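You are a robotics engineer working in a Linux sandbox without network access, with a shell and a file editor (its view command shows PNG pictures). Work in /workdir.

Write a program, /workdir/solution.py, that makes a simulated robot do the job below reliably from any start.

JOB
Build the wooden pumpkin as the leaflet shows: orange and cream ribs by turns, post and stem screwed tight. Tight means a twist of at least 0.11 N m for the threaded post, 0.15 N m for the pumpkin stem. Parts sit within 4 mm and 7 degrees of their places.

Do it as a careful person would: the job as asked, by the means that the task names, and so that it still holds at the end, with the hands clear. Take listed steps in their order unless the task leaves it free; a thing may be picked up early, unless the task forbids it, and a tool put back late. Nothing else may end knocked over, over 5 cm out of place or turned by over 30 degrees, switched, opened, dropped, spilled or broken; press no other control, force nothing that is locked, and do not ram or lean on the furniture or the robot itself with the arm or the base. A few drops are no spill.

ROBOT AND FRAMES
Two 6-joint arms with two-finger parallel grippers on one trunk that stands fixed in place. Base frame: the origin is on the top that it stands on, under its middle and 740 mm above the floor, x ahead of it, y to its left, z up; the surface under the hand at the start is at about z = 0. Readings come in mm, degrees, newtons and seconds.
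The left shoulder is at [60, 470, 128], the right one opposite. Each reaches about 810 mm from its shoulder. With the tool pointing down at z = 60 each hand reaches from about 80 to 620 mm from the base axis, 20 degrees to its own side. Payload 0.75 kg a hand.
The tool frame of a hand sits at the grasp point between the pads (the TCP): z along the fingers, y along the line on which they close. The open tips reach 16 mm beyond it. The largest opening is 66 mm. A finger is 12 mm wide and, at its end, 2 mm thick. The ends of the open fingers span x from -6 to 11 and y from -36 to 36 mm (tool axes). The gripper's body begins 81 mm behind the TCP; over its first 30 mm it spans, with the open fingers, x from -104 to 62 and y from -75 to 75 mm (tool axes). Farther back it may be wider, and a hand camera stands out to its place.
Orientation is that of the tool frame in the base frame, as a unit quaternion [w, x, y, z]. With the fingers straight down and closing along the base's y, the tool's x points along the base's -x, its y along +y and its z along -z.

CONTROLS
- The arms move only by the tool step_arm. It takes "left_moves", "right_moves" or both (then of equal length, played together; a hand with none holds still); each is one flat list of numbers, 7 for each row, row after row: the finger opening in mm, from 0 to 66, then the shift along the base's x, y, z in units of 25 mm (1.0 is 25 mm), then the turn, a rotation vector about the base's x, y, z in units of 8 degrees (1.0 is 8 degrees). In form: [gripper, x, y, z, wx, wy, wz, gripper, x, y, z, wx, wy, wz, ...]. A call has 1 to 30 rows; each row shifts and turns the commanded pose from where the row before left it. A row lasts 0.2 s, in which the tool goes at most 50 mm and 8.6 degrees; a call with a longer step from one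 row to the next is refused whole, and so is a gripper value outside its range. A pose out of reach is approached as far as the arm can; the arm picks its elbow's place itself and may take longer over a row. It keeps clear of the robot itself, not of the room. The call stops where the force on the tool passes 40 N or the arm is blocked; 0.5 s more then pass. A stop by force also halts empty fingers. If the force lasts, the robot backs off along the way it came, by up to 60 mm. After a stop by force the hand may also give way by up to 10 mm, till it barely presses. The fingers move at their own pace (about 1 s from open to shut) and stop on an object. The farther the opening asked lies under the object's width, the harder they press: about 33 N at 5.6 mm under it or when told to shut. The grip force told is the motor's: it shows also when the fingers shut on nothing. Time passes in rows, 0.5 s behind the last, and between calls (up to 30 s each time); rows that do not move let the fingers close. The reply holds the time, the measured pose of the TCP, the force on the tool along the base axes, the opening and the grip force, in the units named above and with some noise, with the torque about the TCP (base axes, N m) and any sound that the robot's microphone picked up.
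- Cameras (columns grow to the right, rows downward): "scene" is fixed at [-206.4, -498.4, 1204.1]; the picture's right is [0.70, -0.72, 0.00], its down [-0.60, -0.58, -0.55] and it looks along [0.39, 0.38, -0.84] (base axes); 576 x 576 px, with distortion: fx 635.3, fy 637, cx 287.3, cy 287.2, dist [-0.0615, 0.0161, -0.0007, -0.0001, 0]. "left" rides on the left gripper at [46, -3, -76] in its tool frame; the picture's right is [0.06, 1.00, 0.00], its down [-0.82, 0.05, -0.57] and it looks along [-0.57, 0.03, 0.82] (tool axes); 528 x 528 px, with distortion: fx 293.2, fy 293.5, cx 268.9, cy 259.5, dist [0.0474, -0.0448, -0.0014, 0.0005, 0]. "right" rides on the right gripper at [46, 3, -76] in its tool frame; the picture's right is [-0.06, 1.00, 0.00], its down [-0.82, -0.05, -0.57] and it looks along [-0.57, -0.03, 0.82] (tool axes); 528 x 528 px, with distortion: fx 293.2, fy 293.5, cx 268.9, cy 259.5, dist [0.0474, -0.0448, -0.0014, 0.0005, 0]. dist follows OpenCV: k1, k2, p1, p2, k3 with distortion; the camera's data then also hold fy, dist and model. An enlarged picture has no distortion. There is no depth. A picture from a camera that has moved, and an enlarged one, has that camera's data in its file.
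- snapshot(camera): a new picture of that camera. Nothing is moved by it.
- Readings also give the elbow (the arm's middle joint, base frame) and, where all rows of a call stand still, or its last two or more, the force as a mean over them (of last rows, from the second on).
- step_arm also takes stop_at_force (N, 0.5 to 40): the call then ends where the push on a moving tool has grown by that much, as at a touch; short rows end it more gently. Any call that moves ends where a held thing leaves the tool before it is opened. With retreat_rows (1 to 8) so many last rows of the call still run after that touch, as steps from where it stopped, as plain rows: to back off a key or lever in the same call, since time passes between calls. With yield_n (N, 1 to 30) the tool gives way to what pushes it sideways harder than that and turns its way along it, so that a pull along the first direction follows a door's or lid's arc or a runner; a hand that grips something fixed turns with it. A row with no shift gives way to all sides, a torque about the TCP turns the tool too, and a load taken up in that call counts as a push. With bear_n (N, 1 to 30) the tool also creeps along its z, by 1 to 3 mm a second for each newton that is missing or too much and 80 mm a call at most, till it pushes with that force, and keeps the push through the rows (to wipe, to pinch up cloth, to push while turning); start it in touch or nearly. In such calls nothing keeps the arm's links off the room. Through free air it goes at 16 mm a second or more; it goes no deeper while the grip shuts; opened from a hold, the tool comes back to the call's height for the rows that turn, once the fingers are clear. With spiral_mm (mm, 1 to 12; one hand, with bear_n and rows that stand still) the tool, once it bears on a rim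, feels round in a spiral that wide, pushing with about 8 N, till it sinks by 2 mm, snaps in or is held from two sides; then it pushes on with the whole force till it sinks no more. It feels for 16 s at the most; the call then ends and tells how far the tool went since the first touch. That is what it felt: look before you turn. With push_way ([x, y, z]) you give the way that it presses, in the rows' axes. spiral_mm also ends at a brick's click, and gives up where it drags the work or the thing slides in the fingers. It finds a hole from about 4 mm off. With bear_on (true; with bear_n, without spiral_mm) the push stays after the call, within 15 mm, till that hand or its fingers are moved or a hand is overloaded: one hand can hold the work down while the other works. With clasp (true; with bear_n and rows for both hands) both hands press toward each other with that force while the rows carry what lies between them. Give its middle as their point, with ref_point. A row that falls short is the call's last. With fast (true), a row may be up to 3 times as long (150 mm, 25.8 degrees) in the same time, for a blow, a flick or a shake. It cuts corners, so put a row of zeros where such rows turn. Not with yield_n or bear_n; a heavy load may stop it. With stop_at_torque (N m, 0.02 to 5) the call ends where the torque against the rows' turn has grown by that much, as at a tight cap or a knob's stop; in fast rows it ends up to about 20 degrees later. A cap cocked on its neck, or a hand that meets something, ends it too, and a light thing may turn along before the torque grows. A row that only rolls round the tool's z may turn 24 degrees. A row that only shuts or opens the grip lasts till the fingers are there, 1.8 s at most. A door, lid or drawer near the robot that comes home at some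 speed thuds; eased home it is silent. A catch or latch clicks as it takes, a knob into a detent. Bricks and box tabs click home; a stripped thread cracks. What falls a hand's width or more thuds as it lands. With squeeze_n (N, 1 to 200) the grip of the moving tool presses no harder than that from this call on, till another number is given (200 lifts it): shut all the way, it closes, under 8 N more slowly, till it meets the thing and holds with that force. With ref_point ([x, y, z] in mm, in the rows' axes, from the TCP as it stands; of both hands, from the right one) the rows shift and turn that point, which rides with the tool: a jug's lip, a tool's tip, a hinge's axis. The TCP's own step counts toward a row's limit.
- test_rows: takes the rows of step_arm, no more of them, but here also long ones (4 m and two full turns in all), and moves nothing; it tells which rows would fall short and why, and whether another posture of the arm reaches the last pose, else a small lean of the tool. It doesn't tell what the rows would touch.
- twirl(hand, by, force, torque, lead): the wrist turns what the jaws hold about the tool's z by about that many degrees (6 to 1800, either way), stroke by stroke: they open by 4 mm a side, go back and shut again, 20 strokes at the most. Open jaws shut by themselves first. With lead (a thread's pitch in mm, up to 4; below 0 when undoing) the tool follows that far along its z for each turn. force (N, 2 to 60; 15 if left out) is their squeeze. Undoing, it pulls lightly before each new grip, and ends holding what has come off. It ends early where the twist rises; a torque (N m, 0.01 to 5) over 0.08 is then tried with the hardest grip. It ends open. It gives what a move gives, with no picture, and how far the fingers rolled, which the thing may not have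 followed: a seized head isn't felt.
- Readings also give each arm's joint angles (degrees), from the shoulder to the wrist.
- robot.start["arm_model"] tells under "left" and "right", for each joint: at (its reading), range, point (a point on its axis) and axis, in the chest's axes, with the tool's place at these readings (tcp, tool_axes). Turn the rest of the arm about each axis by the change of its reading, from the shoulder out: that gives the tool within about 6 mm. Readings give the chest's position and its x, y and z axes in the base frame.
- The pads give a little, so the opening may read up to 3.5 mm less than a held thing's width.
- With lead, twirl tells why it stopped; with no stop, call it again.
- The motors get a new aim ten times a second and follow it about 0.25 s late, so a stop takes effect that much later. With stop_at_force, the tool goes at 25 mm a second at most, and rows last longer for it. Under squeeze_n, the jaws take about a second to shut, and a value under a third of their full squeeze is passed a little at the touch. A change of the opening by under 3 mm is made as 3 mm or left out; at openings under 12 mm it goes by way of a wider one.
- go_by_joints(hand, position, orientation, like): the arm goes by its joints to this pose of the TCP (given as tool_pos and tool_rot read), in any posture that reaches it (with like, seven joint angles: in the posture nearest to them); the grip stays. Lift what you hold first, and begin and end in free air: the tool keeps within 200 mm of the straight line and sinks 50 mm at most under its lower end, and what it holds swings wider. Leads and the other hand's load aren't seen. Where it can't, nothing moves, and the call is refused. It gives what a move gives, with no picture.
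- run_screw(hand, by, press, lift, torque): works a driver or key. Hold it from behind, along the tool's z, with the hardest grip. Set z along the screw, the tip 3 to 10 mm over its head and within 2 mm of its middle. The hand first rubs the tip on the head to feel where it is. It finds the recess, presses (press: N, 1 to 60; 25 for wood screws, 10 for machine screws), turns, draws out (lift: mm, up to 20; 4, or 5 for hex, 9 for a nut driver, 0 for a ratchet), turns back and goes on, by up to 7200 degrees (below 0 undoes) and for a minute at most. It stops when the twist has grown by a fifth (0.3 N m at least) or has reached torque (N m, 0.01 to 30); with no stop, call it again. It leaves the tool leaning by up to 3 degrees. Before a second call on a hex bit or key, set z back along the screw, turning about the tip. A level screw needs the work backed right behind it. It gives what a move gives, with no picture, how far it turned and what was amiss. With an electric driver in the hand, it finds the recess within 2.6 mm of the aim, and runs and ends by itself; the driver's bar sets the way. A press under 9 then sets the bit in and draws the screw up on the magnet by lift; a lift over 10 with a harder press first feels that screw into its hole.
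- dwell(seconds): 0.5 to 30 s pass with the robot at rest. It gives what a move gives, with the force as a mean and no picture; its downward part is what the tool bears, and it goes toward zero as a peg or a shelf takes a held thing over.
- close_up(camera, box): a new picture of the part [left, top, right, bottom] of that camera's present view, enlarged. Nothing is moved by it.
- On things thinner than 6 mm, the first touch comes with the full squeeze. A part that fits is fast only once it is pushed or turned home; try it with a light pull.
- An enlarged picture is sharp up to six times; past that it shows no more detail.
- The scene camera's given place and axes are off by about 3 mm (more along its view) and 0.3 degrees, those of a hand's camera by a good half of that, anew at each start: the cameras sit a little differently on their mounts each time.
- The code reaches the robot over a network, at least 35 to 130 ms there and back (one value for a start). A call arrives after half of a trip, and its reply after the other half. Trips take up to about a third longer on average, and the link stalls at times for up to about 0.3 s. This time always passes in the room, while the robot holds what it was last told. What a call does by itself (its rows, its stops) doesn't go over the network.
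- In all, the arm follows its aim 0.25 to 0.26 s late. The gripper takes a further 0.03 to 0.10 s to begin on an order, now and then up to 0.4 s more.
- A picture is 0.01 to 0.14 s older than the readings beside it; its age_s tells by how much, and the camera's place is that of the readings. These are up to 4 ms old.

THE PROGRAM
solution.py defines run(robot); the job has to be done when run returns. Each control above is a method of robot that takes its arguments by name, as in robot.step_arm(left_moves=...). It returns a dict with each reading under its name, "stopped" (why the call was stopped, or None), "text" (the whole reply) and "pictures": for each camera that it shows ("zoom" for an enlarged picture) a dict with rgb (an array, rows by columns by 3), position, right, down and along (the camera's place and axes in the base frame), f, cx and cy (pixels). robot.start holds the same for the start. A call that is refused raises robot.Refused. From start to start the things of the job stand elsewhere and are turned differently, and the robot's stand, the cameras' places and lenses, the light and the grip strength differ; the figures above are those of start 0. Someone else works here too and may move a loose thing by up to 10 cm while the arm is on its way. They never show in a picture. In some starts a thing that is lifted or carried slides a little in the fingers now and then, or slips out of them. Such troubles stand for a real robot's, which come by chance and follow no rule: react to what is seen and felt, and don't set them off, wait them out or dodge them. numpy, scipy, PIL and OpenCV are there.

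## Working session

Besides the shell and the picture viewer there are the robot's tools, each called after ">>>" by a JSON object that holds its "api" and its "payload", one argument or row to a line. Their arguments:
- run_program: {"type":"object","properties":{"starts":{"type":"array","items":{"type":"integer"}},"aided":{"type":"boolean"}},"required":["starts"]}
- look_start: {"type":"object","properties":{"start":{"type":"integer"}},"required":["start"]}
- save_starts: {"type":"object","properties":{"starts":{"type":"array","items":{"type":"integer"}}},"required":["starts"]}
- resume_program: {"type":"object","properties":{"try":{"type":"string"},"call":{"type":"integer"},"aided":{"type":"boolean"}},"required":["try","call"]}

Start 0 reads:
clock: 0.0
left_tool_pos: [410.7, 432.3, 245.1]
left_tool_rot: [-0.01, -0.001, 1.0, 0.002]
left_ft_force: [-0.5, 0.3, 1.0]
left_ft_torque: [-0.03, -0.01, -0.01]
left_opening: 66.0
left_finger_force: 0.1
left_joint angles: [6.2, -0.4, 0.0, 87.3, -0.1, 94.3, 6.3]
left_elbow: [117.0, 464.0, 428.0]
right_tool_pos: [287.3, -0.1, 220.3]
right_tool_rot: [-0.005, -0.006, 1.0, -0.01]
right_ft_force: [1.3, 3.3, 2.2]
right_ft_torque: [-0.06, 0.01, -0.03]
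right_opening: 66.0
right_finger_force: 0.0
right_joint angles: [64.1, 43.2, 0.0, 24.4, 0.1, 113.6, 63.5]
right_elbow: [169.0, -246.0, 306.1]
chest position: [-0.1, 0.1, 127.9]
chest axes: [[1.0, 0.0004, 0.0], [-0.0004, 1.0, 0.0], [0.0, 0.0, 1.0]]
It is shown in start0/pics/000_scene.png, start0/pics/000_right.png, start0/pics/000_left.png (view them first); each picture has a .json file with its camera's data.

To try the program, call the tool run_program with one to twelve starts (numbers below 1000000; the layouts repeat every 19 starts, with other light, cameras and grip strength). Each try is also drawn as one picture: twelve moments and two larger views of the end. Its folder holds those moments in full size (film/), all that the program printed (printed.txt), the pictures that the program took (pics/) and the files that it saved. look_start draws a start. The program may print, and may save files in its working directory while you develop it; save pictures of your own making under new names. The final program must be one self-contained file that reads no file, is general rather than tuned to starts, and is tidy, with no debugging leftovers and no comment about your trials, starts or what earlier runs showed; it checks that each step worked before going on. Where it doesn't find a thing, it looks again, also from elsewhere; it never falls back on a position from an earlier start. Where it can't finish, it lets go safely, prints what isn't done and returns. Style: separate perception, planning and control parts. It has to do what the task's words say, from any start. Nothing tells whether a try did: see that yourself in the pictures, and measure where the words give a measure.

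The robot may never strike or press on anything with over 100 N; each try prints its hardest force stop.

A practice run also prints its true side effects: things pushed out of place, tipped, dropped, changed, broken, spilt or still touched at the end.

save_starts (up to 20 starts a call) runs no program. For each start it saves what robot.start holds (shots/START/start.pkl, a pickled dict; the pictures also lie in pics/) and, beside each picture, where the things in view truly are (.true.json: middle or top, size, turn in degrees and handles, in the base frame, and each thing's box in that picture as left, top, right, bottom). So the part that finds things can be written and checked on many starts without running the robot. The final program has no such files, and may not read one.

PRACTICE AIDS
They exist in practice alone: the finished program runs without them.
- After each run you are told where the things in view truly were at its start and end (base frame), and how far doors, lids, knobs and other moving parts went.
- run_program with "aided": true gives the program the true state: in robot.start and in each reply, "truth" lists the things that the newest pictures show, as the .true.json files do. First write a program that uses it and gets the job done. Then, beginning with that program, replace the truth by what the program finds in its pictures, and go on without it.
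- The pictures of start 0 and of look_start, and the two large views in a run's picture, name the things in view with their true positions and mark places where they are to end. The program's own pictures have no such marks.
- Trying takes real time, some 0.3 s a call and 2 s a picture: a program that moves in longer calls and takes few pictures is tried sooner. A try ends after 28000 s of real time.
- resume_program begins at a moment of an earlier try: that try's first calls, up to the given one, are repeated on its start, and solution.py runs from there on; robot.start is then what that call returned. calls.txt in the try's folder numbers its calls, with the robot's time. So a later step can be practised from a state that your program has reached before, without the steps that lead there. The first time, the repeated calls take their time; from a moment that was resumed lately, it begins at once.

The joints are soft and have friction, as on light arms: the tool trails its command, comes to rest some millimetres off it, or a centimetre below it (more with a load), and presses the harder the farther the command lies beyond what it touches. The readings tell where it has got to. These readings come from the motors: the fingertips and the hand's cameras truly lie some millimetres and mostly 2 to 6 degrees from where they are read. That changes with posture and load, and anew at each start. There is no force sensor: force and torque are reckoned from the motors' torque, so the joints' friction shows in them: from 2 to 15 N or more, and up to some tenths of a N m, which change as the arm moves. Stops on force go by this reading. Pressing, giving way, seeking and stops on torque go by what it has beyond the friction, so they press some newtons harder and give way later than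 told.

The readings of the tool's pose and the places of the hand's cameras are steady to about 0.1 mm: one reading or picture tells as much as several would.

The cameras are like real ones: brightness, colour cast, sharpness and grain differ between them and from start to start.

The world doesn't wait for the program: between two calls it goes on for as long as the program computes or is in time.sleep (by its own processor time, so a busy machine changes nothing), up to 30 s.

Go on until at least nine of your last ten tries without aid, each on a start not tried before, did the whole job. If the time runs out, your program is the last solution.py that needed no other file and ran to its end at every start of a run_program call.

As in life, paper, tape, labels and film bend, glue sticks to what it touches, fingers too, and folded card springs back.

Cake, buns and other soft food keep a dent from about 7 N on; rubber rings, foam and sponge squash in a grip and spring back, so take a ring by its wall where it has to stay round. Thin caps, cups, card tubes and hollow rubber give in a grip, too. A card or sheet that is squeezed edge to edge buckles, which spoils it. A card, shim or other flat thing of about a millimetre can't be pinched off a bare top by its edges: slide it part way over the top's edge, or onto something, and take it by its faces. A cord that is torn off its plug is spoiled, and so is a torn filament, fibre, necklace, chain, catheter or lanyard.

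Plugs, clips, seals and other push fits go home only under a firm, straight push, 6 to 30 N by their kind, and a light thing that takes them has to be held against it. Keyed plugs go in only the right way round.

```bash
cd /workdir; ls -laR . | head -50; cat start0/pics/*.json; nproc; free -g; python3 -V; pip list 2>/dev/null
```

```text
.:
total 16
drwxr-xr-x  4 agent agent 4096 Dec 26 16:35 .
drwxr-xr-x 22 root  root  4096 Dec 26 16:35 ..
drwxr-xr-x  2 agent agent 4096 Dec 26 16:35 pics
drwxr-xr-x  3 agent agent 4096 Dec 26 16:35 start0

./pics:
total 8
drwxr-xr-x 2 agent agent 4096 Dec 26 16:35 .
drwxr-xr-x 4 agent agent 4096 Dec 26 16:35 ..

./start0:
total 12
drwxr-xr-x 3 agent agent 4096 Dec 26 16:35 .
drwxr-xr-x 4 agent agent 4096 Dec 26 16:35 ..
drwxr-xr-x 2 agent agent 4096 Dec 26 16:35 pics

./start0/pics:
total 1208
drwxr-xr-x 2 agent agent   4096 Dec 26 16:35 .
drwxr-xr-x 3 agent agent   4096 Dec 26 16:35 ..
-rw-r--r-- 1 agent agent    272 Jan  1  1970 000_left.json
-rw-r--r-- 1 agent agent 408139 Jan  1  1970 000_left.png
-rw-r--r-- 1 agent agent    273 Jan  1  1970 000_right.json
-rw-r--r-- 1 agent agent 336382 Jan  1  1970 000_right.png
-rw-r--r-- 1 agent agent    277 Jan  1  1970 000_scene.json
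-rw-r--r-- 1 agent agent 466040 Jan  1  1970 000_scene.png
{"position": [367.1, 430.0, 322.2], "right": [-0.0623, 0.9981, 0.0029], "down": [0.8279, 0.05, 0.5585], "along": [0.5573, 0.0372, -0.8295], "f": 293.2, "cx": 268.9, "cy": 259.5, "fy": 293.5, "dist": [0.0474, -0.0448, -0.0014, 0.0005, 0], "model": "radial", "age_s": 0.081}{"position": [241.3, 3.9, 297.3], "right": [0.0479, 0.9986, -0.0217], "down": [0.8236, -0.0272, 0.5665], "along": [0.5651, -0.045, -0.8238], "f": 293.2, "cx": 268.9, "cy": 259.5, "fy": 293.5, "dist": [0.0474, -0.0448, -0.0014, 0.0005, 0], "model": "radial", "age_s": 0.107}{"position": [-206.4, -498.4, 1204.1], "right": [0.6962, -0.7178, 0.0], "down": [-0.6001, -0.5821, -0.5486], "along": [0.3938, 0.382, -0.8361], "f": 635.3, "cx": 287.3, "cy": 287.2, "fy": 637.0, "dist": [-0.0615, 0.0161, -0.0007, -0.0001, 0], "model": "radial", "age_s": 0.076}2
               total        used        free      shared  buff/cache   available
Mem:               3           0           3           0           0           3
Swap:              0           0           0
Python 3.13.15
```

View /workdir/start0/pics/000_scene.png

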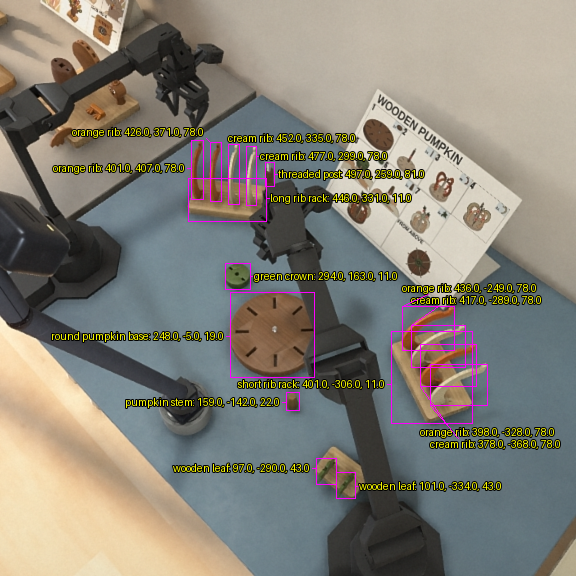

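View /workdir/start0/pics/000_right.png

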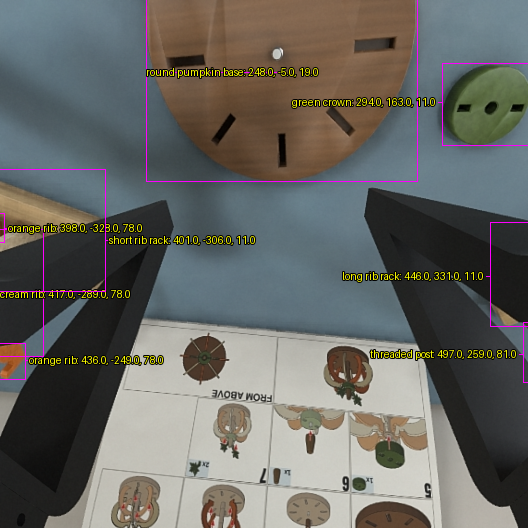

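View /workdir/start0/pics/000_left.png

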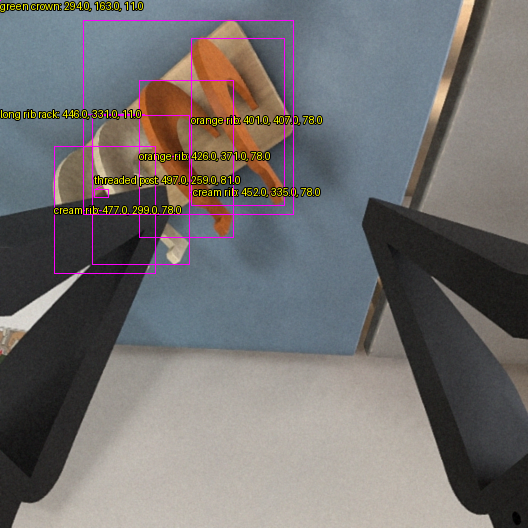

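>>> {"api": "save_starts", "payload": {
  "starts": [0,1,2,3,4,5,6,7,8,9,10,11,12,13,14,15,16,17,18]
}}

```text
shots/0: start.pkl, pics/000_scene.true.json, pics/000_right.true.json, pics/000_left.true.json
shots/1: start.pkl, pics/000_scene.true.json, pics/000_right.true.json, pics/000_left.true.json
shots/2: start.pkl, pics/000_scene.true.json, pics/000_right.true.json, pics/000_left.true.json
shots/3: start.pkl, pics/000_scene.true.json, pics/000_right.true.json, pics/000_left.true.json
shots/4: start.pkl, pics/000_scene.true.json, pics/000_right.true.json, pics/000_left.true.json
shots/5: start.pkl, pics/000_scene.true.json, pics/000_right.true.json, pics/000_left.true.json
shots/6: start.pkl, pics/000_scene.true.json, pics/000_right.true.json, pics/000_left.true.json
shots/7: start.pkl, pics/000_scene.true.json, pics/000_right.true.json, pics/000_left.true.json
shots/8: start.pkl, pics/000_scene.true.json, pics/000_right.true.json, pics/000_left.true.json
shots/9: start.pkl, pics/000_scene.true.json, pics/000_right.true.json, pics/000_left.true.json
shots/10: start.pkl, pics/000_scene.true.json, pics/000_right.true.json, pics/000_left.true.json
shots/11: start.pkl, pics/000_scene.true.json, pics/000_right.true.json, pics/000_left.true.json
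shots/12: start.pkl, pics/000_scene.true.json, pics/000_right.true.json, pics/000_left.true.json
shots/13: start.pkl, pics/000_scene.true.json, pics/000_right.true.json, pics/000_left.true.json
shots/14: start.pkl, pics/000_scene.true.json, pics/000_right.true.json, pics/000_left.true.json
shots/15: start.pkl, pics/000_scene.true.json, pics/000_right.true.json, pics/000_left.true.json
shots/16: start.pkl, pics/000_scene.true.json, pics/000_right.true.json, pics/000_left.true.json
shots/17: start.pkl, pics/000_scene.true.json, pics/000_right.true.json, pics/000_left.true.json
shots/18: start.pkl, pics/000_scene.true.json, pics/000_right.true.json, pics/000_left.true.json
```

```bash
cd /workdir; ls -R shots | head -40; python3 -c "
import numpy, scipy, cv2, PIL; print(numpy.__version__, scipy.__version__, cv2.__version__, PIL.__version__)"; python3 -c "import matplotlib; print(matplotlib.__version__)"; which gcc g++ clang; python3 -c "help('modules')" 2>/dev/null | tail -80
```

```text
shots:
0
1
10
11
12
13
14
15
16
17
18
2
3
4
5
6
7
8
9

shots/0:
pics
start.pkl

shots/0/pics:
000_left.json
000_left.png
000_left.true.json
000_right.json
000_right.png
000_right.true.json
000_scene.json
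000_scene.png
000_scene.true.json

shots/1:
pics
start.pkl

2.3.5 1.16.1 4.12.0 12.3.0
__future__          _string             fileinput           resource
__hello__           _strptime           fnmatch             rlcompleter
__phello__          _struct             fractions           robot_link
_abc                _suggestions        fsspec              runpy
_aix_support        _symtable           ftplib              sched
_android_support    _sysconfig          functools           scipy
_apple_support      _sysconfigdata__linux_x86_64-linux-gnu gc                  secrets
_ast                _testbuffer         genericpath         select
_asyncio            _testcapi           getopt              selectors
_bisect             _testclinic         getpass             shelve
_blake2             _testclinic_limited gettext             shlex
_bz2                _testexternalinspection glfw                shutil
_codecs             _testimportmultiple glob                signal
_codecs_cn          _testinternalcapi   graphlib            site
_codecs_hk          _testlimitedcapi    grp                 smtplib
_codecs_iso2022     _testmultiphase     gzip                socket
_codecs_jp          _testsinglephase    hashlib             socketserver
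_codecs_kr          _thread             heapq               sqlite3
_codecs_tw          _threading_local    hmac                sre_compile
_collections        _tokenize           html                sre_constants
_collections_abc    _tracemalloc        http                sre_parse
_colorize           _typing             idlelib             ssl
_compat_pickle      _uuid               imaplib             stat
_compression        _warnings           importlib           statistics
_contextvars        _weakref            importlib_resources string
_csv                _weakrefset         inspect             stringprep
_ctypes             _xxtestfuzz         io                  struct
_ctypes_test        _zoneinfo           ipaddress           subprocess
_curses             abc                 itertools           symtable
_curses_panel       absl                json                sys
_datetime           antigravity         keyword             sysconfig
_dbm                argparse            linecache           syslog
_decimal            array               locale              tabnanny
_elementtree        ast                 logging             tarfile
_functools          asyncio             lzma                tempfile
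_gdbm               atexit              mailbox             termios
_hashlib            base64              marshal             test
_heapq              bdb                 math                textwrap
_imp                binascii            mimetypes           this
_interpchannels     bisect              mmap                threading
_interpqueues       builtins            modulefinder        time
_interpreters       bz2                 mujoco              timeit
_io                 cProfile            multiprocessing     tkinter
_ios_support        calendar            netrc               token
_json               cmath               ntpath              tokenize
_locale             cmd                 nturl2path          tomllib
_lsprof             code                numbers             trace
_lzma               codecs              numpy               traceback
_markupbase         codeop              opcode              tracemalloc
_md5                collections         operator            tty
_multibytecodec     colorsys            optparse            turtle
_multiprocessing    compileall          os                  turtledemo
_opcode             concurrent          pathlib             types
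_opcode_metadata    configparser        pdb                 typing
_operator           contextlib          pickle              typing_extensions
_osx_support        contextvars         pickletools         unicodedata
_pickle             copy                pkgutil             unittest
_posixshmem         copyreg             platform            urllib
_posixsubprocess    csv                 plistlib            uuid
_py_abc             ctypes              poplib              venv
_pydatetime         curses              posix               warnings
_pydecimal          cv2                 posixpath           wave
_pyio               dataclasses         pprint              weakref
_pylong             datetime            profile             webbrowser
_pyrepl             dbm                 pstats              wsgiref
_queue              decimal             pty                 xml
_random             difflib             pwd                 xmlrpc
_sha1               dis                 py_compile          xxlimited
_sha2               doctest             pyclbr              xxlimited_35
_sha3               email               pydoc               xxsubtype
_signal             encodings           pydoc_data          zipapp
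_sitebuiltins       ensurepip           pyexpat             zipfile
_socket             enum                queue               zipimport
_sqlite3            errno               quopri              zipp
_sre                etils               random              zlib
_ssl                faulthandler        re                  zoneinfo

Enter any module name to get more help.  Or, type "modules spam" to search
for modules whose name or summary contain the string "spam".
Traceback (most recent call last):
  File "<string>", line 1, in <module>
    import matplotlib; print(matplotlib.__version__)
    ^^^^^^^^^^^^^^^^^
ModuleNotFoundError: No module named 'matplotlib'
which: no gcc in (/usr/local/sbin:/usr/local/bin:/usr/sbin:/usr/bin:/sbin:/bin)
which: no g++ in (/usr/local/sbin:/usr/local/bin:/usr/sbin:/usr/bin:/sbin:/bin)
which: no clang in (/usr/local/sbin:/usr/local/bin:/usr/sbin:/usr/bin:/sbin:/bin)
```

```bash
cd /workdir; cat shots/0/pics/000_scene.true.json; echo; python3 -c "
import pickle
s=pickle.load(open('shots/0/start.pkl','rb'))
for k,v in s.items():
    if k=='pictures':
        for c,p in v.items():
            print(c,{a:(b if a!='rgb' else b.shape) for a,b in p.items()})
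    else: print(k,':',v)
"
```

```text
{"time_s": 0.0, "things": [{"name": "round pumpkin base", "centre": [248.0, -5.0, 19.0], "size": [195.0, 195.0, 38.0], "yaw": -89.0, "tilt": 0, "foot_top_z": [0.0, 38.0], "box": [230, 292, 314, 377]}, {"name": "orange rib", "centre": [401.0, 407.0, 78.0], "size": [100.0, 6.0, 144.0], "yaw": -145.0, "tilt": 0, "foot_top_z": [6.0, 150.0], "box": [191, 140, 203, 199]}, {"name": "cream rib", "centre": [452.0, 335.0, 78.0], "size": [100.0, 6.0, 144.0], "yaw": -145.0, "tilt": 0, "foot_top_z": [6.0, 150.0], "box": [228, 144, 239, 204]}, {"name": "orange rib", "centre": [426.0, 371.0, 78.0], "size": [100.0, 6.0, 144.0], "yaw": -145.0, "tilt": 0, "foot_top_z": [6.0, 150.0], "box": [210, 142, 221, 201]}, {"name": "cream rib", "centre": [417.0, -289.0, 78.0], "size": [100.0, 6.0, 144.0], "yaw": 154.0, "tilt": 0, "foot_top_z": [6.0, 150.0], "box": [411, 325, 465, 367]}, {"name": "orange rib", "centre": [436.0, -249.0, 78.0], "size": [100.0, 6.0, 144.0], "yaw": 154.0, "tilt": 0, "foot_top_z": [6.0, 150.0], "box": [402, 306, 454, 350]}, {"name": "cream rib", "centre": [477.0, 299.0, 78.0], "size": [100.0, 6.0, 144.0], "yaw": -145.0, "tilt": 0, "foot_top_z": [6.0, 150.0], "box": [246, 146, 256, 205]}, {"name": "orange rib", "centre": [398.0, -328.0, 78.0], "size": [100.0, 6.0, 144.0], "yaw": 154.0, "tilt": 0, "foot_top_z": [6.0, 150.0], "box": [420, 344, 476, 386]}, {"name": "cream rib", "centre": [378.0, -368.0, 78.0], "size": [100.0, 6.0, 144.0], "yaw": 154.0, "tilt": 0, "foot_top_z": [6.0, 150.0], "box": [430, 364, 487, 405]}, {"name": "green crown", "centre": [294.0, 163.0, 11.0], "size": [58.0, 58.0, 21.0], "yaw": -92.0, "tilt": 0, "foot_top_z": [0.0, 21.0], "box": [225, 263, 250, 289]}, {"name": "wooden leaf", "centre": [97.0, -290.0, 43.0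], "size": [55.0, 6.0, 67.0], "yaw": -174.0, "tilt": 3, "foot_top_z": [8.0, 78.0], "box": [316, 458, 336, 484]}, {"name": "wooden leaf", "centre": [101.0, -334.0, 43.0], "size": [55.0, 6.0, 67.0], "yaw": -174.0, "tilt": 3, "foot_top_z": [8.0, 78.0], "box": [336, 472, 355, 498]}, {"name": "threaded post", "centre": [497.0, 259.0, 81.0], "size": [20.0, 20.0, 150.0], "yaw": 125.0, "tilt": 0, "foot_top_z": [6.0, 157.0], "box": [265, 162, 274, 186]}, {"name": "pumpkin stem", "centre": [159.0, -142.0, 22.0], "size": [25.0, 24.0, 44.0], "yaw": 103.0, "tilt": 0, "foot_top_z": [0.0, 44.0], "box": [286, 392, 299, 410]}, {"name": "long rib rack", "centre": [446.0, 331.0, 11.0], "size": [220.0, 100.0, 22.0], "yaw": -55.0, "tilt": 0, "foot_top_z": [0.0, 22.0], "box": [188, 178, 266, 221]}, {"name": "short rib rack", "centre": [401.0, -306.0, 11.0], "size": [180.0, 100.0, 22.0], "yaw": -116.0, "tilt": 0, "foot_top_z": [0.0, 22.0], "box": [391, 331, 472, 423]}]}
stopped : None
text : clock: 0.0
left_tool_pos: [410.7, 432.3, 245.1]
left_tool_rot: [-0.01, -0.001, 1.0, 0.002]
left_ft_force: [-0.5, 0.3, 1.0]
left_ft_torque: [-0.03, -0.01, -0.01]
left_opening: 66.0
left_finger_force: 0.1
left_joint angles: [6.2, -0.4, 0.0, 87.3, -0.1, 94.3, 6.3]
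left_elbow: [117.0, 464.0, 428.0]
right_tool_pos: [287.3, -0.1, 220.3]
right_tool_rot: [-0.005, -0.006, 1.0, -0.01]
right_ft_force: [1.3, 3.3, 2.2]
right_ft_torque: [-0.06, 0.01, -0.03]
right_opening: 66.0
right_finger_force: 0.0
right_joint angles: [64.1, 43.2, 0.0, 24.4, 0.1, 113.6, 63.5]
right_elbow: [169.0, -246.0, 306.1]
chest position: [-0.1, 0.1, 127.9]
chest axes: [[1.0, 0.0004, 0.0], [-0.0004, 1.0, 0.0], [0.0, 0.0, 1.0]]
clock : 0.0
left_tool_pos : [410.7, 432.3, 245.1]
left_tool_rot : [-0.01, -0.001, 1.0, 0.002]
left_ft_force : [-0.5, 0.3, 1.0]
left_ft_torque : [-0.03, -0.01, -0.01]
left_opening : 66.0
left_finger_force : 0.1
left_joint angles : [6.2, -0.4, 0.0, 87.3, -0.1, 94.3, 6.3]
left_elbow : [117.0, 464.0, 428.0]
right_tool_pos : [287.3, -0.1, 220.3]
right_tool_rot : [-0.005, -0.006, 1.0, -0.01]
right_ft_force : [1.3, 3.3, 2.2]
right_ft_torque : [-0.06, 0.01, -0.03]
right_opening : 66.0
right_finger_force : 0.0
right_joint angles : [64.1, 43.2, 0.0, 24.4, 0.1, 113.6, 63.5]
right_elbow : [169.0, -246.0, 306.1]
chest position : [-0.1, 0.1, 127.9]
chest axes : [[1.0, 0.0004, 0.0], [-0.0004, 1.0, 0.0], [0.0, 0.0, 1.0]]
scene {'position': array([-206.4, -498.4, 1204.1]), 'right': array([ 0.6962, -0.7178,  0.    ]), 'down': array([-0.6001, -0.5821, -0.5486]), 'along': array([ 0.3938,  0.382 , -0.8361]), 'f': 635.3, 'cx': 287.3, 'cy': 287.2, 'fy': 637.0, 'dist': array([-0.0615,  0.0161, -0.0007, -0.0001,  0.    ]), 'model': 'radial', 'age_s': 0.076, 'rgb': (576, 576, 3)}
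right {'position': array([241.3,   3.9, 297.3]), 'right': array([ 0.0479,  0.9986, -0.0217]), 'down': array([ 0.8236, -0.0272,  0.5665]), 'along': array([ 0.5651, -0.045 , -0.8238]), 'f': 293.2, 'cx': 268.9, 'cy': 259.5, 'fy': 293.5, 'dist': array([ 0.0474, -0.0448, -0.0014,  0.0005,  0.    ]), 'model': 'radial', 'age_s': 0.107, 'rgb': (528, 528, 3)}
left {'position': array([367.1, 430. , 322.2]), 'right': array([-0.0623,  0.9981,  0.0029]), 'down': array([0.8279, 0.05  , 0.5585]), 'along': array([ 0.5573,  0.0372, -0.8295]), 'f': 293.2, 'cx': 268.9, 'cy': 259.5, 'fy': 293.5, 'dist': array([ 0.0474, -0.0448, -0.0014,  0.0005,  0.    ]), 'model': 'radial', 'age_s': 0.081, 'rgb': (528, 528, 3)}
arm_model : {'left': {'at': [6.23, -0.42, 0.0, 87.31, -0.08, 94.32, 6.28], 'range': [[-175.0, 175.0], [-104.0, 70.0], [0.0, 0.0], [2.0, 178.0], [-175.0, 175.0], [-105.0, 126.0], [-175.0, 175.0]], 'point': [[60.0, 470.0, -48.0], [60.0, 470.0, 0.0], [60.0, 470.0, 0.0], [117.0, 463.8, 300.5], [315.5, 442.1, 311.3], [414.8, 431.3, 316.7], [412.6, 431.7, 212.0]], 'axis': [[0.0, 0.0, -1.0], [0.1085, 0.9941, 0.0], [0.0, 0.0, 0.0], [0.1085, 0.9941, 0.0], [-0.9926, 0.1083, -0.0543], [0.1084, 0.9941, 0.0014], [0.0208, -0.0036, 0.9998]], 'slides': [False, False, False, False, False, False, False], 'tcp': [410.7, 432.0, 117.0], 'tool_axes': [[-0.9998, -0.0018, 0.02], [-0.0017, 1.0, 0.0037], [-0.02, 0.0036, -0.9998]]}, 'right': {'at': [64.14, 43.21, 0.0, 24.45, 0.14, 113.61, 63.51], 'range': [[-175.0, 175.0], [-104.0, 70.0], [0.0, 0.0], [2.0, 178.0], [-175.0, 175.0], [-105.0, 126.0], [-175.0, 175.0]], 'point': [[60.0, -470.0, -48.0], [60.0, -470.0, 0.0], [60.0, -470.0, 0.0], [168.5, -246.1, 177.9], [249.2, -79.6, 253.9], [289.6, 3.6, 291.9], [288.3, 1.6, 187.2]], 'axis': [[0.0, 0.0, 1.0], [-0.8999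, 0.4362, 0.0], [0.0, 0.0, 0.0], [-0.8999, 0.4362, 0.0], [0.4034, 0.8323, 0.3801], [-0.9003, 0.4353, 0.0023], [-0.0117, -0.0189, -0.9998]], 'slides': [False, False, False, False, False, False, False], 'tcp': [287.3, -0.2, 92.2], 'tool_axes': [[-0.9999, -0.011, 0.0111], [-0.0112, 0.9998, -0.0188], [-0.0109, -0.0189, -0.9998]]}}
```

```bash
cd /workdir; mkdir -p v; python3 -c "
import pickle, numpy as np
from PIL import Image
ims=[pickle.load(open(f'shots/{i}/start.pkl','rb'))['pictures']['scene']['rgb'] for i in range(19)]
ims.append(ims[0]*0)
for k in range(0,20,6):
    s=ims[k:k+6]
    while len(s)<6: s.append(ims[0]*0)
    Image.fromarray(np.vstack([np.hstack(s[:3]),np.hstack(s[3:])])).save(f'v/scenes{k}.png')
"
```

```text
(no output)
```

View /workdir/v/scenes0.png

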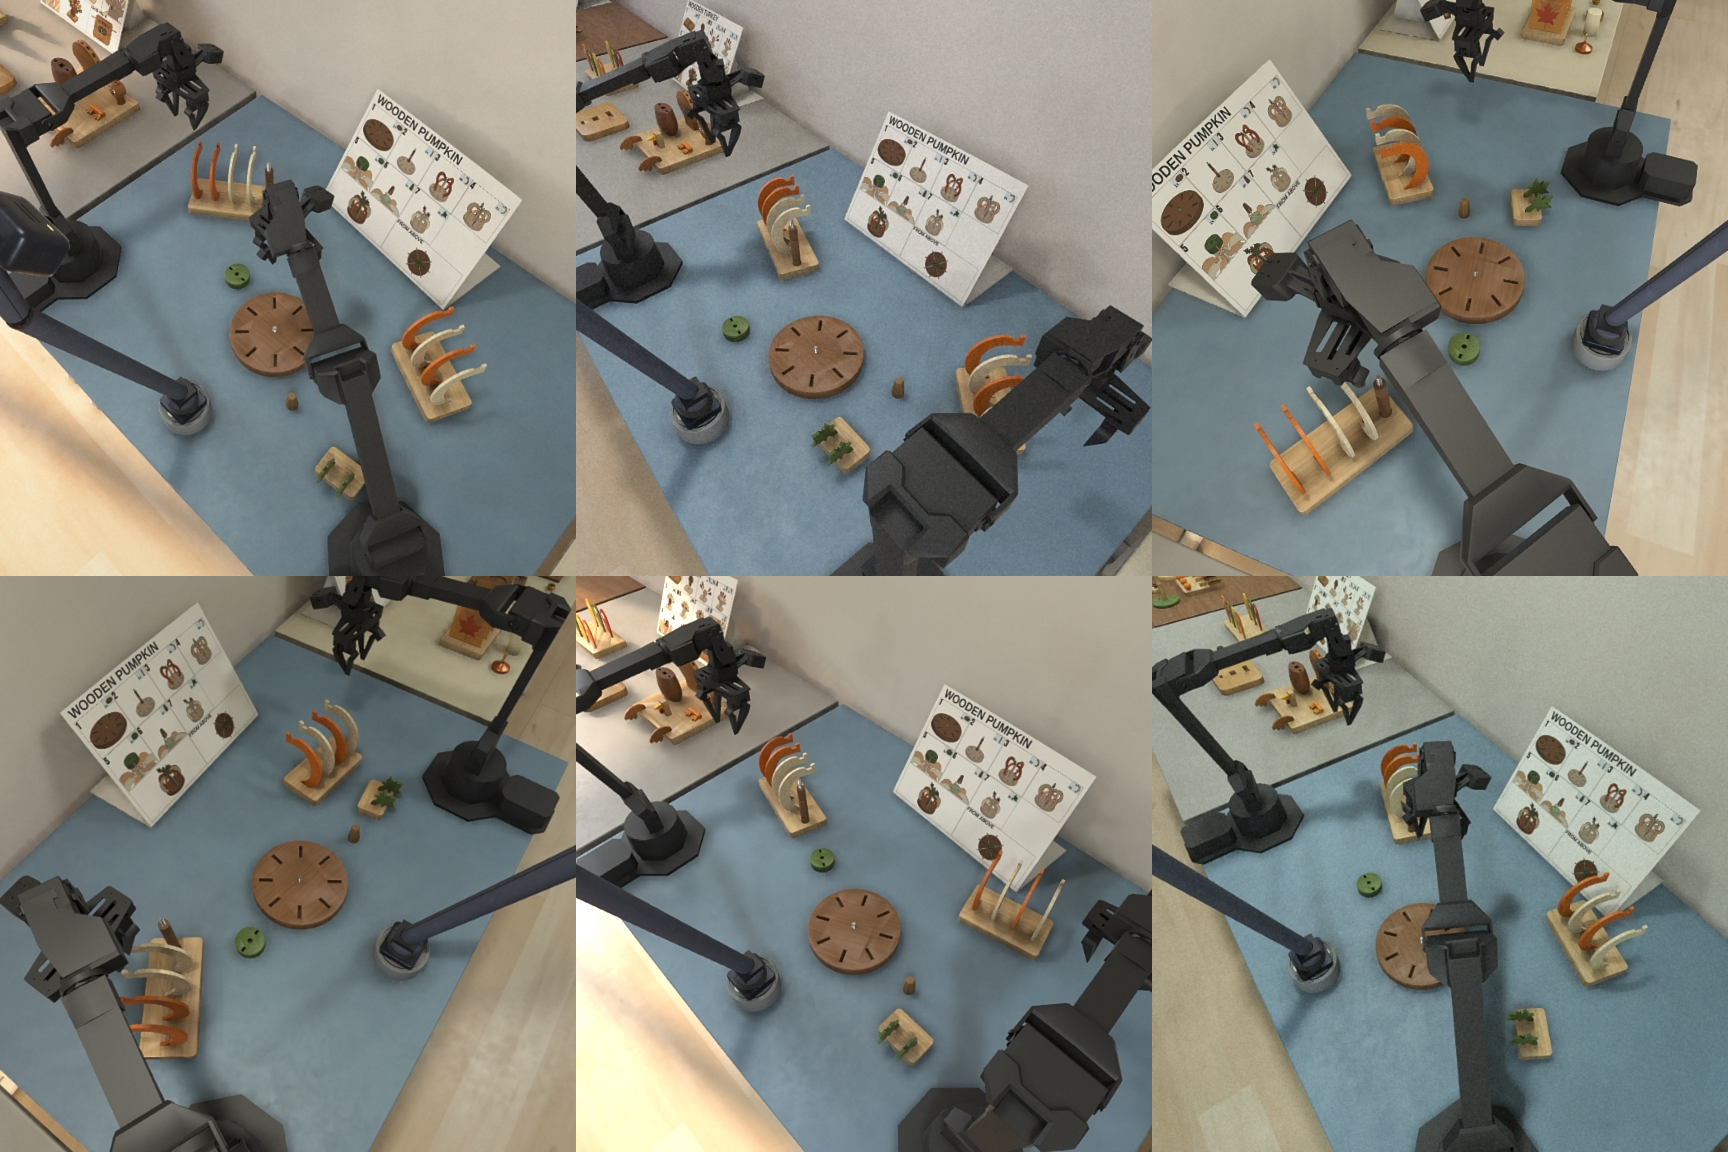

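```bash
cd /workdir; python3 -c "
import json
for i in range(19):
    T={}
    for c in ['scene','left','right']:
        for t in json.load(open(f'shots/{i}/pics/000_{c}.true.json'))['things']:
            T[(t['name'],tuple(t['centre']))]=t
    print('---',i)
    s=''
    for (n,c),t in sorted(T.items()):
        if 'rib' in n and 'rack' not in n: s+=f'{n[0]}({c[0]:.0f},{c[1]:.0f},{t[\"yaw\"]:.0f}) '
    print(s)
    s=''
    for (n,c),t in sorted(T.items()):
        if not('rib' in n and 'rack' not in n): s+=f'{n.split()[-1] if \"rack\" not in n else n.split()[0]}({c[0]:.0f},{c[1]:.0f},{t[\"yaw\"]:.0f}) '
    print(s)
"
```

```text
--- 0
c(378,-368,154) c(417,-289,154) c(452,335,-145) c(477,299,-145) o(398,-328,154) o(401,407,-145) o(426,371,-145) o(436,-249,154) 
crown(294,163,-92) long(446,331,-55) stem(159,-142,103) base(248,-5,-89) short(401,-306,-116) post(497,259,125) leaf(97,-290,-174) leaf(101,-334,-174) 
--- 1
c(389,268,163) c(397,-383,143) c(402,310,163) c(450,-313,143) o(415,352,163) o(423,-348,143) o(427,394,163) o(477,-278,143) 
crown(158,149,-96) long(396,312,-107) stem(327,-186,73) base(252,-18,-87) short(432,-327,-127) post(370,228,73) leaf(149,-188,-178) leaf(151,-232,-178) 
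--- 2
c(346,289,149) c(368,327,149) c(500,-279,-143) c(553,-349,-143) o(391,365,149) o(414,403,149) o(474,-243,-143) o(526,-314,-143) 
crown(232,92,-92) long(363,330,-121) stem(335,-230,70) base(260,-64,-83) short(508,-300,-53) post(318,255,59) leaf(182,-272,-161) leaf(197,-314,-161) 
--- 3
c(311,307,-144) c(337,272,-144) c(361,-373,173) c(372,-285,173) o(259,379,-144) o(285,343,-144) o(367,-329,173) o(378,-242,173) 
crown(250,140,-90) long(306,304,-54) stem(209,-186,104) base(241,-21,-103) short(363,-306,-97) post(357,232,126) leaf(192,-281,-172) leaf(198,-324,-172) 
--- 4
c(369,298,164) c(381,341,164) c(474,-237,-168) c(492,-324,-168) o(393,383,164) o(405,426,164) o(465,-194,-168) o(483,-280,-168) 
crown(303,141,-120) long(375,343,-106) stem(214,-215,63) base(226,-47,-63) short(472,-260,-78) post(351,258,74) leaf(113,-298,180) leaf(113,-254,180) 
--- 5
c(386,245,160) c(401,286,160) c(495,-335,165) c(517,-250,165) o(416,328,160) o(431,369,160) o(506,-292,165) o(528,-207,165) 
crown(195,122,-92) long(395,289,-110) stem(229,-223,116) base(212,-77,-94) short(505,-269,-105) post(365,206,70) leaf(250,-360,149) leaf(273,-322,149) 
--- 6
c(406,326,-157) c(424,286,-157) c(441,-277,-141) c(497,-345,-141) o(371,407,-157) o(389,367,-157) o(414,-243,-141) o(469,-311,-141) 
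crown(233,145,-88) block(245,-301,-59) long(400,324,-67) stem(245,-214,88) base(229,-83,-93) post(435,243,113) leaf(214,-294,-149) leaf(236,-332,-149) 
--- 7
c(346,319,178) c(348,363,178) c(477,-283,-151) c(520,-360,-151) o(350,407,178) o(352,451,178) o(455,-244,-151) o(498,-321,-151) 
crown(154,123,-98) block(270,-331,-87) stem(102,-202,74) base(259,-73,-82) short(482,-305,-61) post(338,276,88) leaf(245,-310,-177) leaf(248,-354,-177) 
--- 8
c(411,255,141) c(417,-409,152) c(439,289,141) c(458,-331,152) o(437,-370,152) o(467,323,141) o(479,-292,152) o(495,357,141) 
crown(257,188,-102) block(245,-301,-75) stem(228,-178,64) base(234,-21,-101) short(442,-347,-118) post(378,225,51) leaf(217,-286,-165) leaf(229,-328,-165) 
--- 9
c(460,-459,165) c(477,310,-157) c(483,-374,165) c(494,269,-157) o(444,391,-157) o(461,350,-157) o(471,-416,165) o(494,-332,165) 
crown(280,140,-65) block(289,-358,-127) long(471,307,-67) stem(196,-245,99) base(243,-28,-93) post(505,226,113) leaf(258,-362,143) leaf(284,-327,143) 
--- 10
c(418,331,-144) c(438,-461,153) c(444,295,-144) c(477,-382,153) o(366,402,-144) o(392,367,-144) o(458,-421,153) o(497,-343,153) 
crown(170,175,-90) block(209,-322,-53) long(412,327,-54) stem(349,-212,97) base(249,-43,-65) post(464,256,126) leaf(177,-318,-143) leaf(203,-353,-143) 
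--- 11
c(419,268,176) c(423,312,176) c(560,-272,-179) c(562,-360,-179) o(426,356,176) o(429,399,176) o(560,-228,-179) o(561,-316,-179) 
crown(255,207,-126) block(362,-246,-93) long(416,312,-94) stem(256,-161,83) base(252,-4,-76) post(410,224,86) leaf(338,-267,177) leaf(340,-223,177) 
--- 12
c(423,-386,171) c(437,-299,171) c(487,319,-156) c(505,279,-156) o(430,-342,171) o(444,-256,171) o(451,400,-156) o(469,360,-156) 
crown(307,140,-59) long(481,317,-66) stem(287,-211,84) base(236,-41,-71) short(427,-320,-99) post(517,236,114) leaf(168,-264,-163) leaf(181,-306,-163) 
--- 13
c(427,369,-155) c(446,329,-155) c(478,-256,-152) c(519,-334,-152) o(389,449,-155) o(408,409,-155) o(457,-217,-152) o(499,-295,-152) 
crown(372,173,-118) long(421,366,-65) stem(371,-104,93) base(215,-22,-99) short(482,-279,-62) post(458,287,115) leaf(138,-204,-174) leaf(143,-247,-174) 
--- 14
c(351,296,149) c(373,334,149) c(517,-235,-175) c(525,-323,-175) o(396,372,149) o(418,409,149) o(513,-192,-175) o(521,-279,-175) 
crown(244,136,-98) long(368,337,-121) stem(240,-229,103) base(191,-55,-65) short(512,-258,-85) post(322,262,59) leaf(142,-276,169) leaf(151,-233,169) 
--- 15
c(435,291,157) c(452,331,157) c(515,-349,178) c(519,-261,178) o(469,372,157) o(487,412,157) o(517,-305,178) o(520,-217,178) 
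crown(249,149,-99) block(160,-323,-68) long(446,334,-113) stem(185,-228,102) base(262,-48,-70) short(511,-283,-92) post(411,253,67) leaf(130,-311,-158) 
--- 16
c(404,323,-170) c(412,280,-170) c(477,-346,-158) c(509,-428,-158) o(389,409,-170) o(397,366,-170) o(461,-305,-158) o(493,-387,-158) 
crown(234,175,-101) block(313,-336,-68) stem(277,-226,116) base(278,-58,-108) short(479,-369,-68) post(414,235,100) leaf(283,-324,-158) leaf(300,-365,-158) 
--- 17
c(471,339,174) c(475,383,174) c(506,-329,-157) c(540,-411,-157) o(480,427,174) o(484,471,174) o(489,-289,-157) o(523,-370,-157) 
crown(318,236,-111) block(212,-240,-59) stem(345,-178,95) base(258,-1,-123) short(508,-352,-67) post(460,296,84) leaf(181,-233,-149) leaf(204,-271,-149) 
--- 18
c(373,-373,146) c(420,304,-167) c(423,-301,146) c(430,261,-167) o(398,-337,146) o(400,390,-167) o(410,347,-167) o(448,-265,146) 
crown(156,246,-118) long(414,302,-77) stem(226,-137,91) base(188,44,-106) short(405,-315,-124) post(434,217,103) leaf(152,-240,-165) leaf(163,-283,-165) 
```

```bash
cd /workdir; cat > solution.py <<'EOF'
import numpy as np
from PIL import Image
def run(robot):
    boxes={'leaflet':[320,85,540,305],'l1':[345,100,441,196],'l2':[400,140,496,236],'l3':[330,150,426,246],'l4':[380,200,476,296],'l5':[430,160,526,256],
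     'rack':[385,300,505,420],'long':[180,130,280,230],'base':[220,285,320,385],'leaf':[290,420,386,516],'crown':[190,228,286,324],'stem':[245,352,341,448]}
    for k,b in boxes.items():
        r=robot.close_up(camera='scene',box=b)
        p=r['pictures']
        print(k,list(p),r['text'])
        z=p['zoom']
        print({a:(v if a!='rgb' else v.shape) for a,v in z.items()})
        Image.fromarray(z['rgb']).save(f'z_{k}.png')
EOF
```

```text
(no output)
```

>>> {"api": "run_program", "payload": {
  "starts": [1],
  "aided": true
}}

```text
start 1: the program ran to its end; ended at 4 s after 12 calls; force stops 0; side effects: none; picture: runs/002_start1/film.png
truly, at the start (base frame, mm): round pumpkin base middle [252.0, -18.0, 19.0], turned -87.0 degrees; orange rib middle [427.0, 394.0, 78.0], turned 163.0 degrees; cream rib middle [402.0, 310.0, 78.0], turned 163.0 degrees; orange rib middle [415.0, 352.0, 78.0], turned 163.0 degrees; cream rib middle [450.0, -313.0, 78.0], turned 143.0 degrees; orange rib middle [477.0, -278.0, 78.0], turned 143.0 degrees; cream rib middle [389.0, 268.0, 78.0], turned 163.0 degrees; orange rib middle [423.0, -348.0, 78.0], turned 143.0 degrees; cream rib middle [397.0, -383.0, 78.0], turned 143.0 degrees; green crown middle [158.0, 149.0, 11.0], turned -96.0 degrees; wooden leaf middle [149.0, -188.0, 43.0], turned -178.0 degrees; wooden leaf middle [151.0, -232.0, 43.0], turned -178.0 degrees; threaded post middle [370.0, 228.0, 81.0], turned 73.0 degrees; pumpkin stem middle [327.0, -186.0, 22.0], turned 73.0 degrees; short rib rack middle [432.0, -327.0, 11.0], turned -127.0 degrees; long rib rack middle [396.0, 312.0, 11.0], turned -107.0 degrees
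truly, at the end (base frame, mm): round pumpkin base middle [252.0, -18.0, 19.0], turned -87.0 degrees; orange rib middle [427.0, 394.0, 78.0], turned 163.0 degrees; cream rib middle [402.0, 310.0, 78.0], turned 163.0 degrees; orange rib middle [415.0, 352.0, 78.0], turned 163.0 degrees; cream rib middle [450.0, -313.0, 78.0], turned 143.0 degrees; orange rib middle [477.0, -278.0, 78.0], turned 143.0 degrees; cream rib middle [389.0, 268.0, 78.0], turned 163.0 degrees; orange rib middle [423.0, -348.0, 78.0], turned 143.0 degrees; cream rib middle [397.0, -383.0, 78.0], turned 143.0 degrees; green crown middle [158.0, 149.0, 11.0], turned -96.0 degrees; wooden leaf middle [149.0, -188.0, 43.0], turned -178.0 degrees; wooden leaf middle [151.0, -232.0, 43.0], turned -178.0 degrees; threaded post middle [370.0, 228.0, 81.0], turned 73.0 degrees; pumpkin stem middle [327.0, -186.0, 22.0], turned 73.0 degrees; short rib rack middle [432.0, -327.0, 11.0], turned -127.0 degrees; long rib rack middle [396.0, 312.0, 11.0], turned -107.0 degrees
cx and cy of its own
{'position': array([ -74.4, -567.3,  863.3]), 'right': array([ 0.7732, -0.6341,  0.    ]), 'down': array([-0.4527, -0.552 , -0.7002]), 'along': array([ 0.444 ,  0.5414, -0.7139]), 'f': 3011.6, 'cx': -547.6, 'cy': 520.4, 'age_s': 0.117, 'rgb': (576, 576, 3)}
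l5 ['zoom'] 5.81 times; it has an f, cx and cy of its own
{'position': array([ -74.4, -567.3,  863.3]), 'right': array([ 0.7732, -0.6341,  0.    ]), 'down': array([-0.4527, -0.552 , -0.7002]), 'along': array([ 0.444 ,  0.5414, -0.7139]), 'f': 2966.1, 'cx': -832.7, 'cy': 752.5, 'age_s': 0.123, 'rgb': (576, 576, 3)}
rack ['zoom'] 4.68 times; it has an f, cx and cy of its own
{'position': array([ -74.4, -567.3,  863.3]), 'right': array([ 0.7732, -0.6341,  0.    ]), 'down': array([-0.4527, -0.552 , -0.7002]), 'along': array([ 0.444 ,  0.5414, -0.7139]), 'f': 2389.8, 'cx': -458.3, 'cy': -56.8, 'age_s': 0.123, 'rgb': (576, 576, 3)}
long ['zoom'] 5.71 times; it has an f, cx and cy of its own
{'position': array([ -74.4, -567.3,  863.3]), 'right': array([ 0.7732, -0.6341,  0.    ]), 'down': array([-0.4527, -0.552 , -0.7002]), 'along': array([ 0.444 ,  0.5414, -0.7139]), 'f': 2917.0, 'cx': 617.6, 'cy': 902.0, 'age_s': 0.119, 'rgb': (576, 576, 3)}
base ['zoom'] 5.74 times; it has an f, cx and cy of its own
{'position': array([ -74.4, -567.3,  863.3]), 'right': array([ 0.7732, -0.6341,  0.    ]), 'down': array([-0.4527, -0.552 , -0.7002]), 'along': array([ 0.444 ,  0.5414, -0.7139]), 'f': 2934.0, 'cx': 387.7, 'cy': 13.1, 'age_s': 0.106, 'rgb': (576, 576, 3)}
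leaf ['zoom'] 5.84 times; it has an f, cx and cy of its own
{'position': array([ -74.4, -567.3,  863.3]), 'right': array([ 0.7732, -0.6341,  0.    ]), 'down': array([-0.4527, -0.552 , -0.7002]), 'along': array([ 0.444 ,  0.5414, -0.7139]), 'f': 2983.6, 'cx': -12.7, 'cy': -777.2, 'age_s': 0.102, 'rgb': (576, 576, 3)}
crown ['zoom'] 5.99 times; it has an f, cx and cy of its own
{'position': array([ -74.4, -567.3,  863.3]), 'right': array([ 0.7732, -0.6341,  0.    ]), 'down': array([-0.4527, -0.552 , -0.7002]), 'along': array([ 0.444 ,  0.5414, -0.7139]), 'f': 3058.6, 'cx': 583.9, 'cy': 354.8, 'age_s': 0.108, 'rgb': (576, 576, 3)}
stem ['zoom'] 5.95 times; it has an f, cx and cy of its own
{'position': array([ -74.4, -567.3,  863.3]), 'right': array([ 0.7732, -0.6341,  0.    ]), 'down': array([-0.4527, -0.552 , -0.7002]), 'along': array([ 0.444 ,  0.5414, -0.7139]), 'f': 3037.5, 'cx': 253.7, 'cy': -384.7, 'age_s': 0.128, 'rgb': (576, 576, 3)}
```

```bash
cd /workdir; ls -R runs | head -80; cat runs/002_start1/calls.txt; head -30 runs/002_start1/printed.txt
```

```text
runs:
002_start1

runs/002_start1:
calls.txt
film
film.png
pics
printed.txt
solution.py
z_base.png
z_crown.png
z_l1.png
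z_l2.png
z_l3.png
z_l4.png
z_l5.png
z_leaf.png
z_leaflet.png
z_long.png
z_rack.png
z_stem.png

runs/002_start1/film:
00_0s.png
01_0s.png
02_0s.png
03_0s.png
04_0s.png
05_0s.png
06_4s.png
07_4s.png
08_4s.png
09_4s.png
10_4s.png
11_4s.png

runs/002_start1/pics:
000_left.json
000_left.png
000_right.json
000_right.png
000_scene.json
000_scene.png
001_zoom.json
001_zoom.png
002_zoom.json
002_zoom.png
003_zoom.json
003_zoom.png
004_zoom.json
004_zoom.png
005_zoom.json
005_zoom.png
006_zoom.json
006_zoom.png
007_zoom.json
007_zoom.png
008_zoom.json
008_zoom.png
009_zoom.json
009_zoom.png
010_zoom.json
010_zoom.png
011_zoom.json
011_zoom.png
012_zoom.json
012_zoom.png
1 0.1 s close_up
2 0.4 s close_up
3 0.7 s close_up
4 1.0 s close_up
5 1.3 s close_up
6 1.6 s close_up
7 1.9 s close_up
8 2.3 s close_up
9 2.6 s close_up
10 2.9 s close_up
11 3.3 s close_up
12 3.6 s close_up
leaflet ['zoom'] 2.55 times; it has an f, cx and cy of its own
{'position': array([ -74.4, -567.3,  863.3]), 'right': array([ 0.7732, -0.6341,  0.    ]), 'down': array([-0.4527, -0.552 , -0.7002]), 'along': array([ 0.444 ,  0.5414, -0.7139]), 'f': 1303.0, 'cx': -83.5, 'cy': 527.7, 'age_s': 0.098, 'rgb': (576, 576, 3)}
l1 ['zoom'] 5.88 times; it has an f, cx and cy of its own
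{'position': array([ -74.4, -567.3,  863.3]), 'right': array([ 0.7732, -0.6341,  0.    ]), 'down': array([-0.4527, -0.552 , -0.7002]), 'along': array([ 0.444 ,  0.5414, -0.7139]), 'f': 3006.5, 'cx': -340.6, 'cy': 1112.1, 'age_s': 0.128, 'rgb': (576, 576, 3)}
l2 ['zoom'] 5.84 times; it has an f, cx and cy of its own
{'position': array([ -74.4, -567.3,  863.3]), 'right': array([ 0.7732, -0.6341,  0.    ]), 'down': array([-0.4527, -0.552 , -0.7002]), 'along': array([ 0.444 ,  0.5414, -0.7139]), 'f': 2983.6, 'cx': -660.8, 'cy': 871.9, 'age_s': 0.128, 'rgb': (576, 576, 3)}
l3 ['zoom'] 5.93 times; it has an f, cx and cy of its own
{'position': array([ -74.4, -567.3,  863.3]), 'right': array([ 0.7732, -0.6341,  0.    ]), 'down': array([-0.4527, -0.552 , -0.7002]), 'along': array([ 0.444 ,  0.5414, -0.7139]), 'f': 3029.8, 'cx': -253.7, 'cy': 818.7, 'age_s': 0.124, 'rgb': (576, 576, 3)}
l4 ['zoom'] 5.89 times; it has an f, cx and cy of its own
{'position': array([ -74.4, -567.3,  863.3]), 'right': array([ 0.7732, -0.6341,  0.    ]), 'down': array([-0.4527, -0.552 , -0.7002]), 'along': array([ 0.444 ,  0.5414, -0.7139]), 'f': 3011.6, 'cx': -547.6, 'cy': 520.4, 'age_s': 0.117, 'rgb': (576, 576, 3)}
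l5 ['zoom'] 5.81 times; it has an f, cx and cy of its own
{'position': array([ -74.4, -567.3,  863.3]), 'right': array([ 0.7732, -0.6341,  0.    ]), 'down': array([-0.4527, -0.552 , -0.7002]), 'along': array([ 0.444 ,  0.5414, -0.7139]), 'f': 2966.1, 'cx': -832.7, 'cy': 752.5, 'age_s': 0.123, 'rgb': (576, 576, 3)}
rack ['zoom'] 4.68 times; it has an f, cx and cy of its own
{'position': array([ -74.4, -567.3,  863.3]), 'right': array([ 0.7732, -0.6341,  0.    ]), 'down': array([-0.4527, -0.552 , -0.7002]), 'along': array([ 0.444 ,  0.5414, -0.7139]), 'f': 2389.8, 'cx': -458.3, 'cy': -56.8, 'age_s': 0.123, 'rgb': (576, 576, 3)}
long ['zoom'] 5.71 times; it has an f, cx and cy of its own
{'position': array([ -74.4, -567.3,  863.3]), 'right': array([ 0.7732, -0.6341,  0.    ]), 'down': array([-0.4527, -0.552 , -0.7002]), 'along': array([ 0.444 ,  0.5414, -0.7139]), 'f': 2917.0, 'cx': 617.6, 'cy': 902.0, 'age_s': 0.119, 'rgb': (576, 576, 3)}
base ['zoom'] 5.74 times; it has an f, cx and cy of its own
{'position': array([ -74.4, -567.3,  863.3]), 'right': array([ 0.7732, -0.6341,  0.    ]), 'down': array([-0.4527, -0.552 , -0.7002]), 'along': array([ 0.444 ,  0.5414, -0.7139]), 'f': 2934.0, 'cx': 387.7, 'cy': 13.1, 'age_s': 0.106, 'rgb': (576, 576, 3)}
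leaf ['zoom'] 5.84 times; it has an f, cx and cy of its own
{'position': array([ -74.4, -567.3,  863.3]), 'right': array([ 0.7732, -0.6341,  0.    ]), 'down': array([-0.4527, -0.552 , -0.7002]), 'along': array([ 0.444 ,  0.5414, -0.7139]), 'f': 2983.6, 'cx': -12.7, 'cy': -777.2, 'age_s': 0.102, 'rgb': (576, 576, 3)}
crown ['zoom'] 5.99 times; it has an f, cx and cy of its own
{'position': array([ -74.4, -567.3,  863.3]), 'right': array([ 0.7732, -0.6341,  0.    ]), 'down': array([-0.4527, -0.552 , -0.7002]), 'along': array([ 0.444 ,  0.5414, -0.7139]), 'f': 3058.6, 'cx': 583.9, 'cy': 354.8, 'age_s': 0.108, 'rgb': (576, 576, 3)}
stem ['zoom'] 5.95 times; it has an f, cx and cy of its own
{'position': array([ -74.4, -567.3,  863.3]), 'right': array([ 0.7732, -0.6341,  0.    ]), 'down': array([-0.4527, -0.552 , -0.7002]), 'along': array([ 0.444 ,  0.5414, -0.7139]), 'f': 3037.5, 'cx': 253.7, 'cy': -384.7, 'age_s': 0.128, 'rgb': (576, 576, 3)}
```

```bash
cd /workdir; cat > mont.py <<'EOF'
import sys, numpy as np
from PIL import Image
def mont(files,out,cols=3,size=None):
    ims=[Image.open(f).convert('RGB') if isinstance(f,str) else Image.fromarray(f) for f in files]
    if size is None: size=max(max(i.size) for i in ims)
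    rows=(len(ims)+cols-1)//cols
    M=Image.new('RGB',(cols*size,rows*size))
    for k,i in enumerate(ims):
        s=size/max(i.size)
        M.paste(i.resize((int(i.size[0]*s),int(i.size[1]*s)),Image.LANCZOS),((k%cols)*size,(k//cols)*size))
    M.save(out)
if __name__=='__main__':
    mont(sys.argv[4:],sys.argv[1],int(sys.argv[2]),int(sys.argv[3]) or None)
EOF
cd runs/002_start1; python3 ../../mont.py ../../v/a.png 3 0 z_leaflet.png z_l1.png z_l2.png z_l3.png z_l4.png z_l5.png;  python3 ../../mont.py ../../v/b.png 3 0 z_rack.png z_long.png z_base.png z_leaf.png z_crown.png z_stem.png
```

```text
(no output)
```

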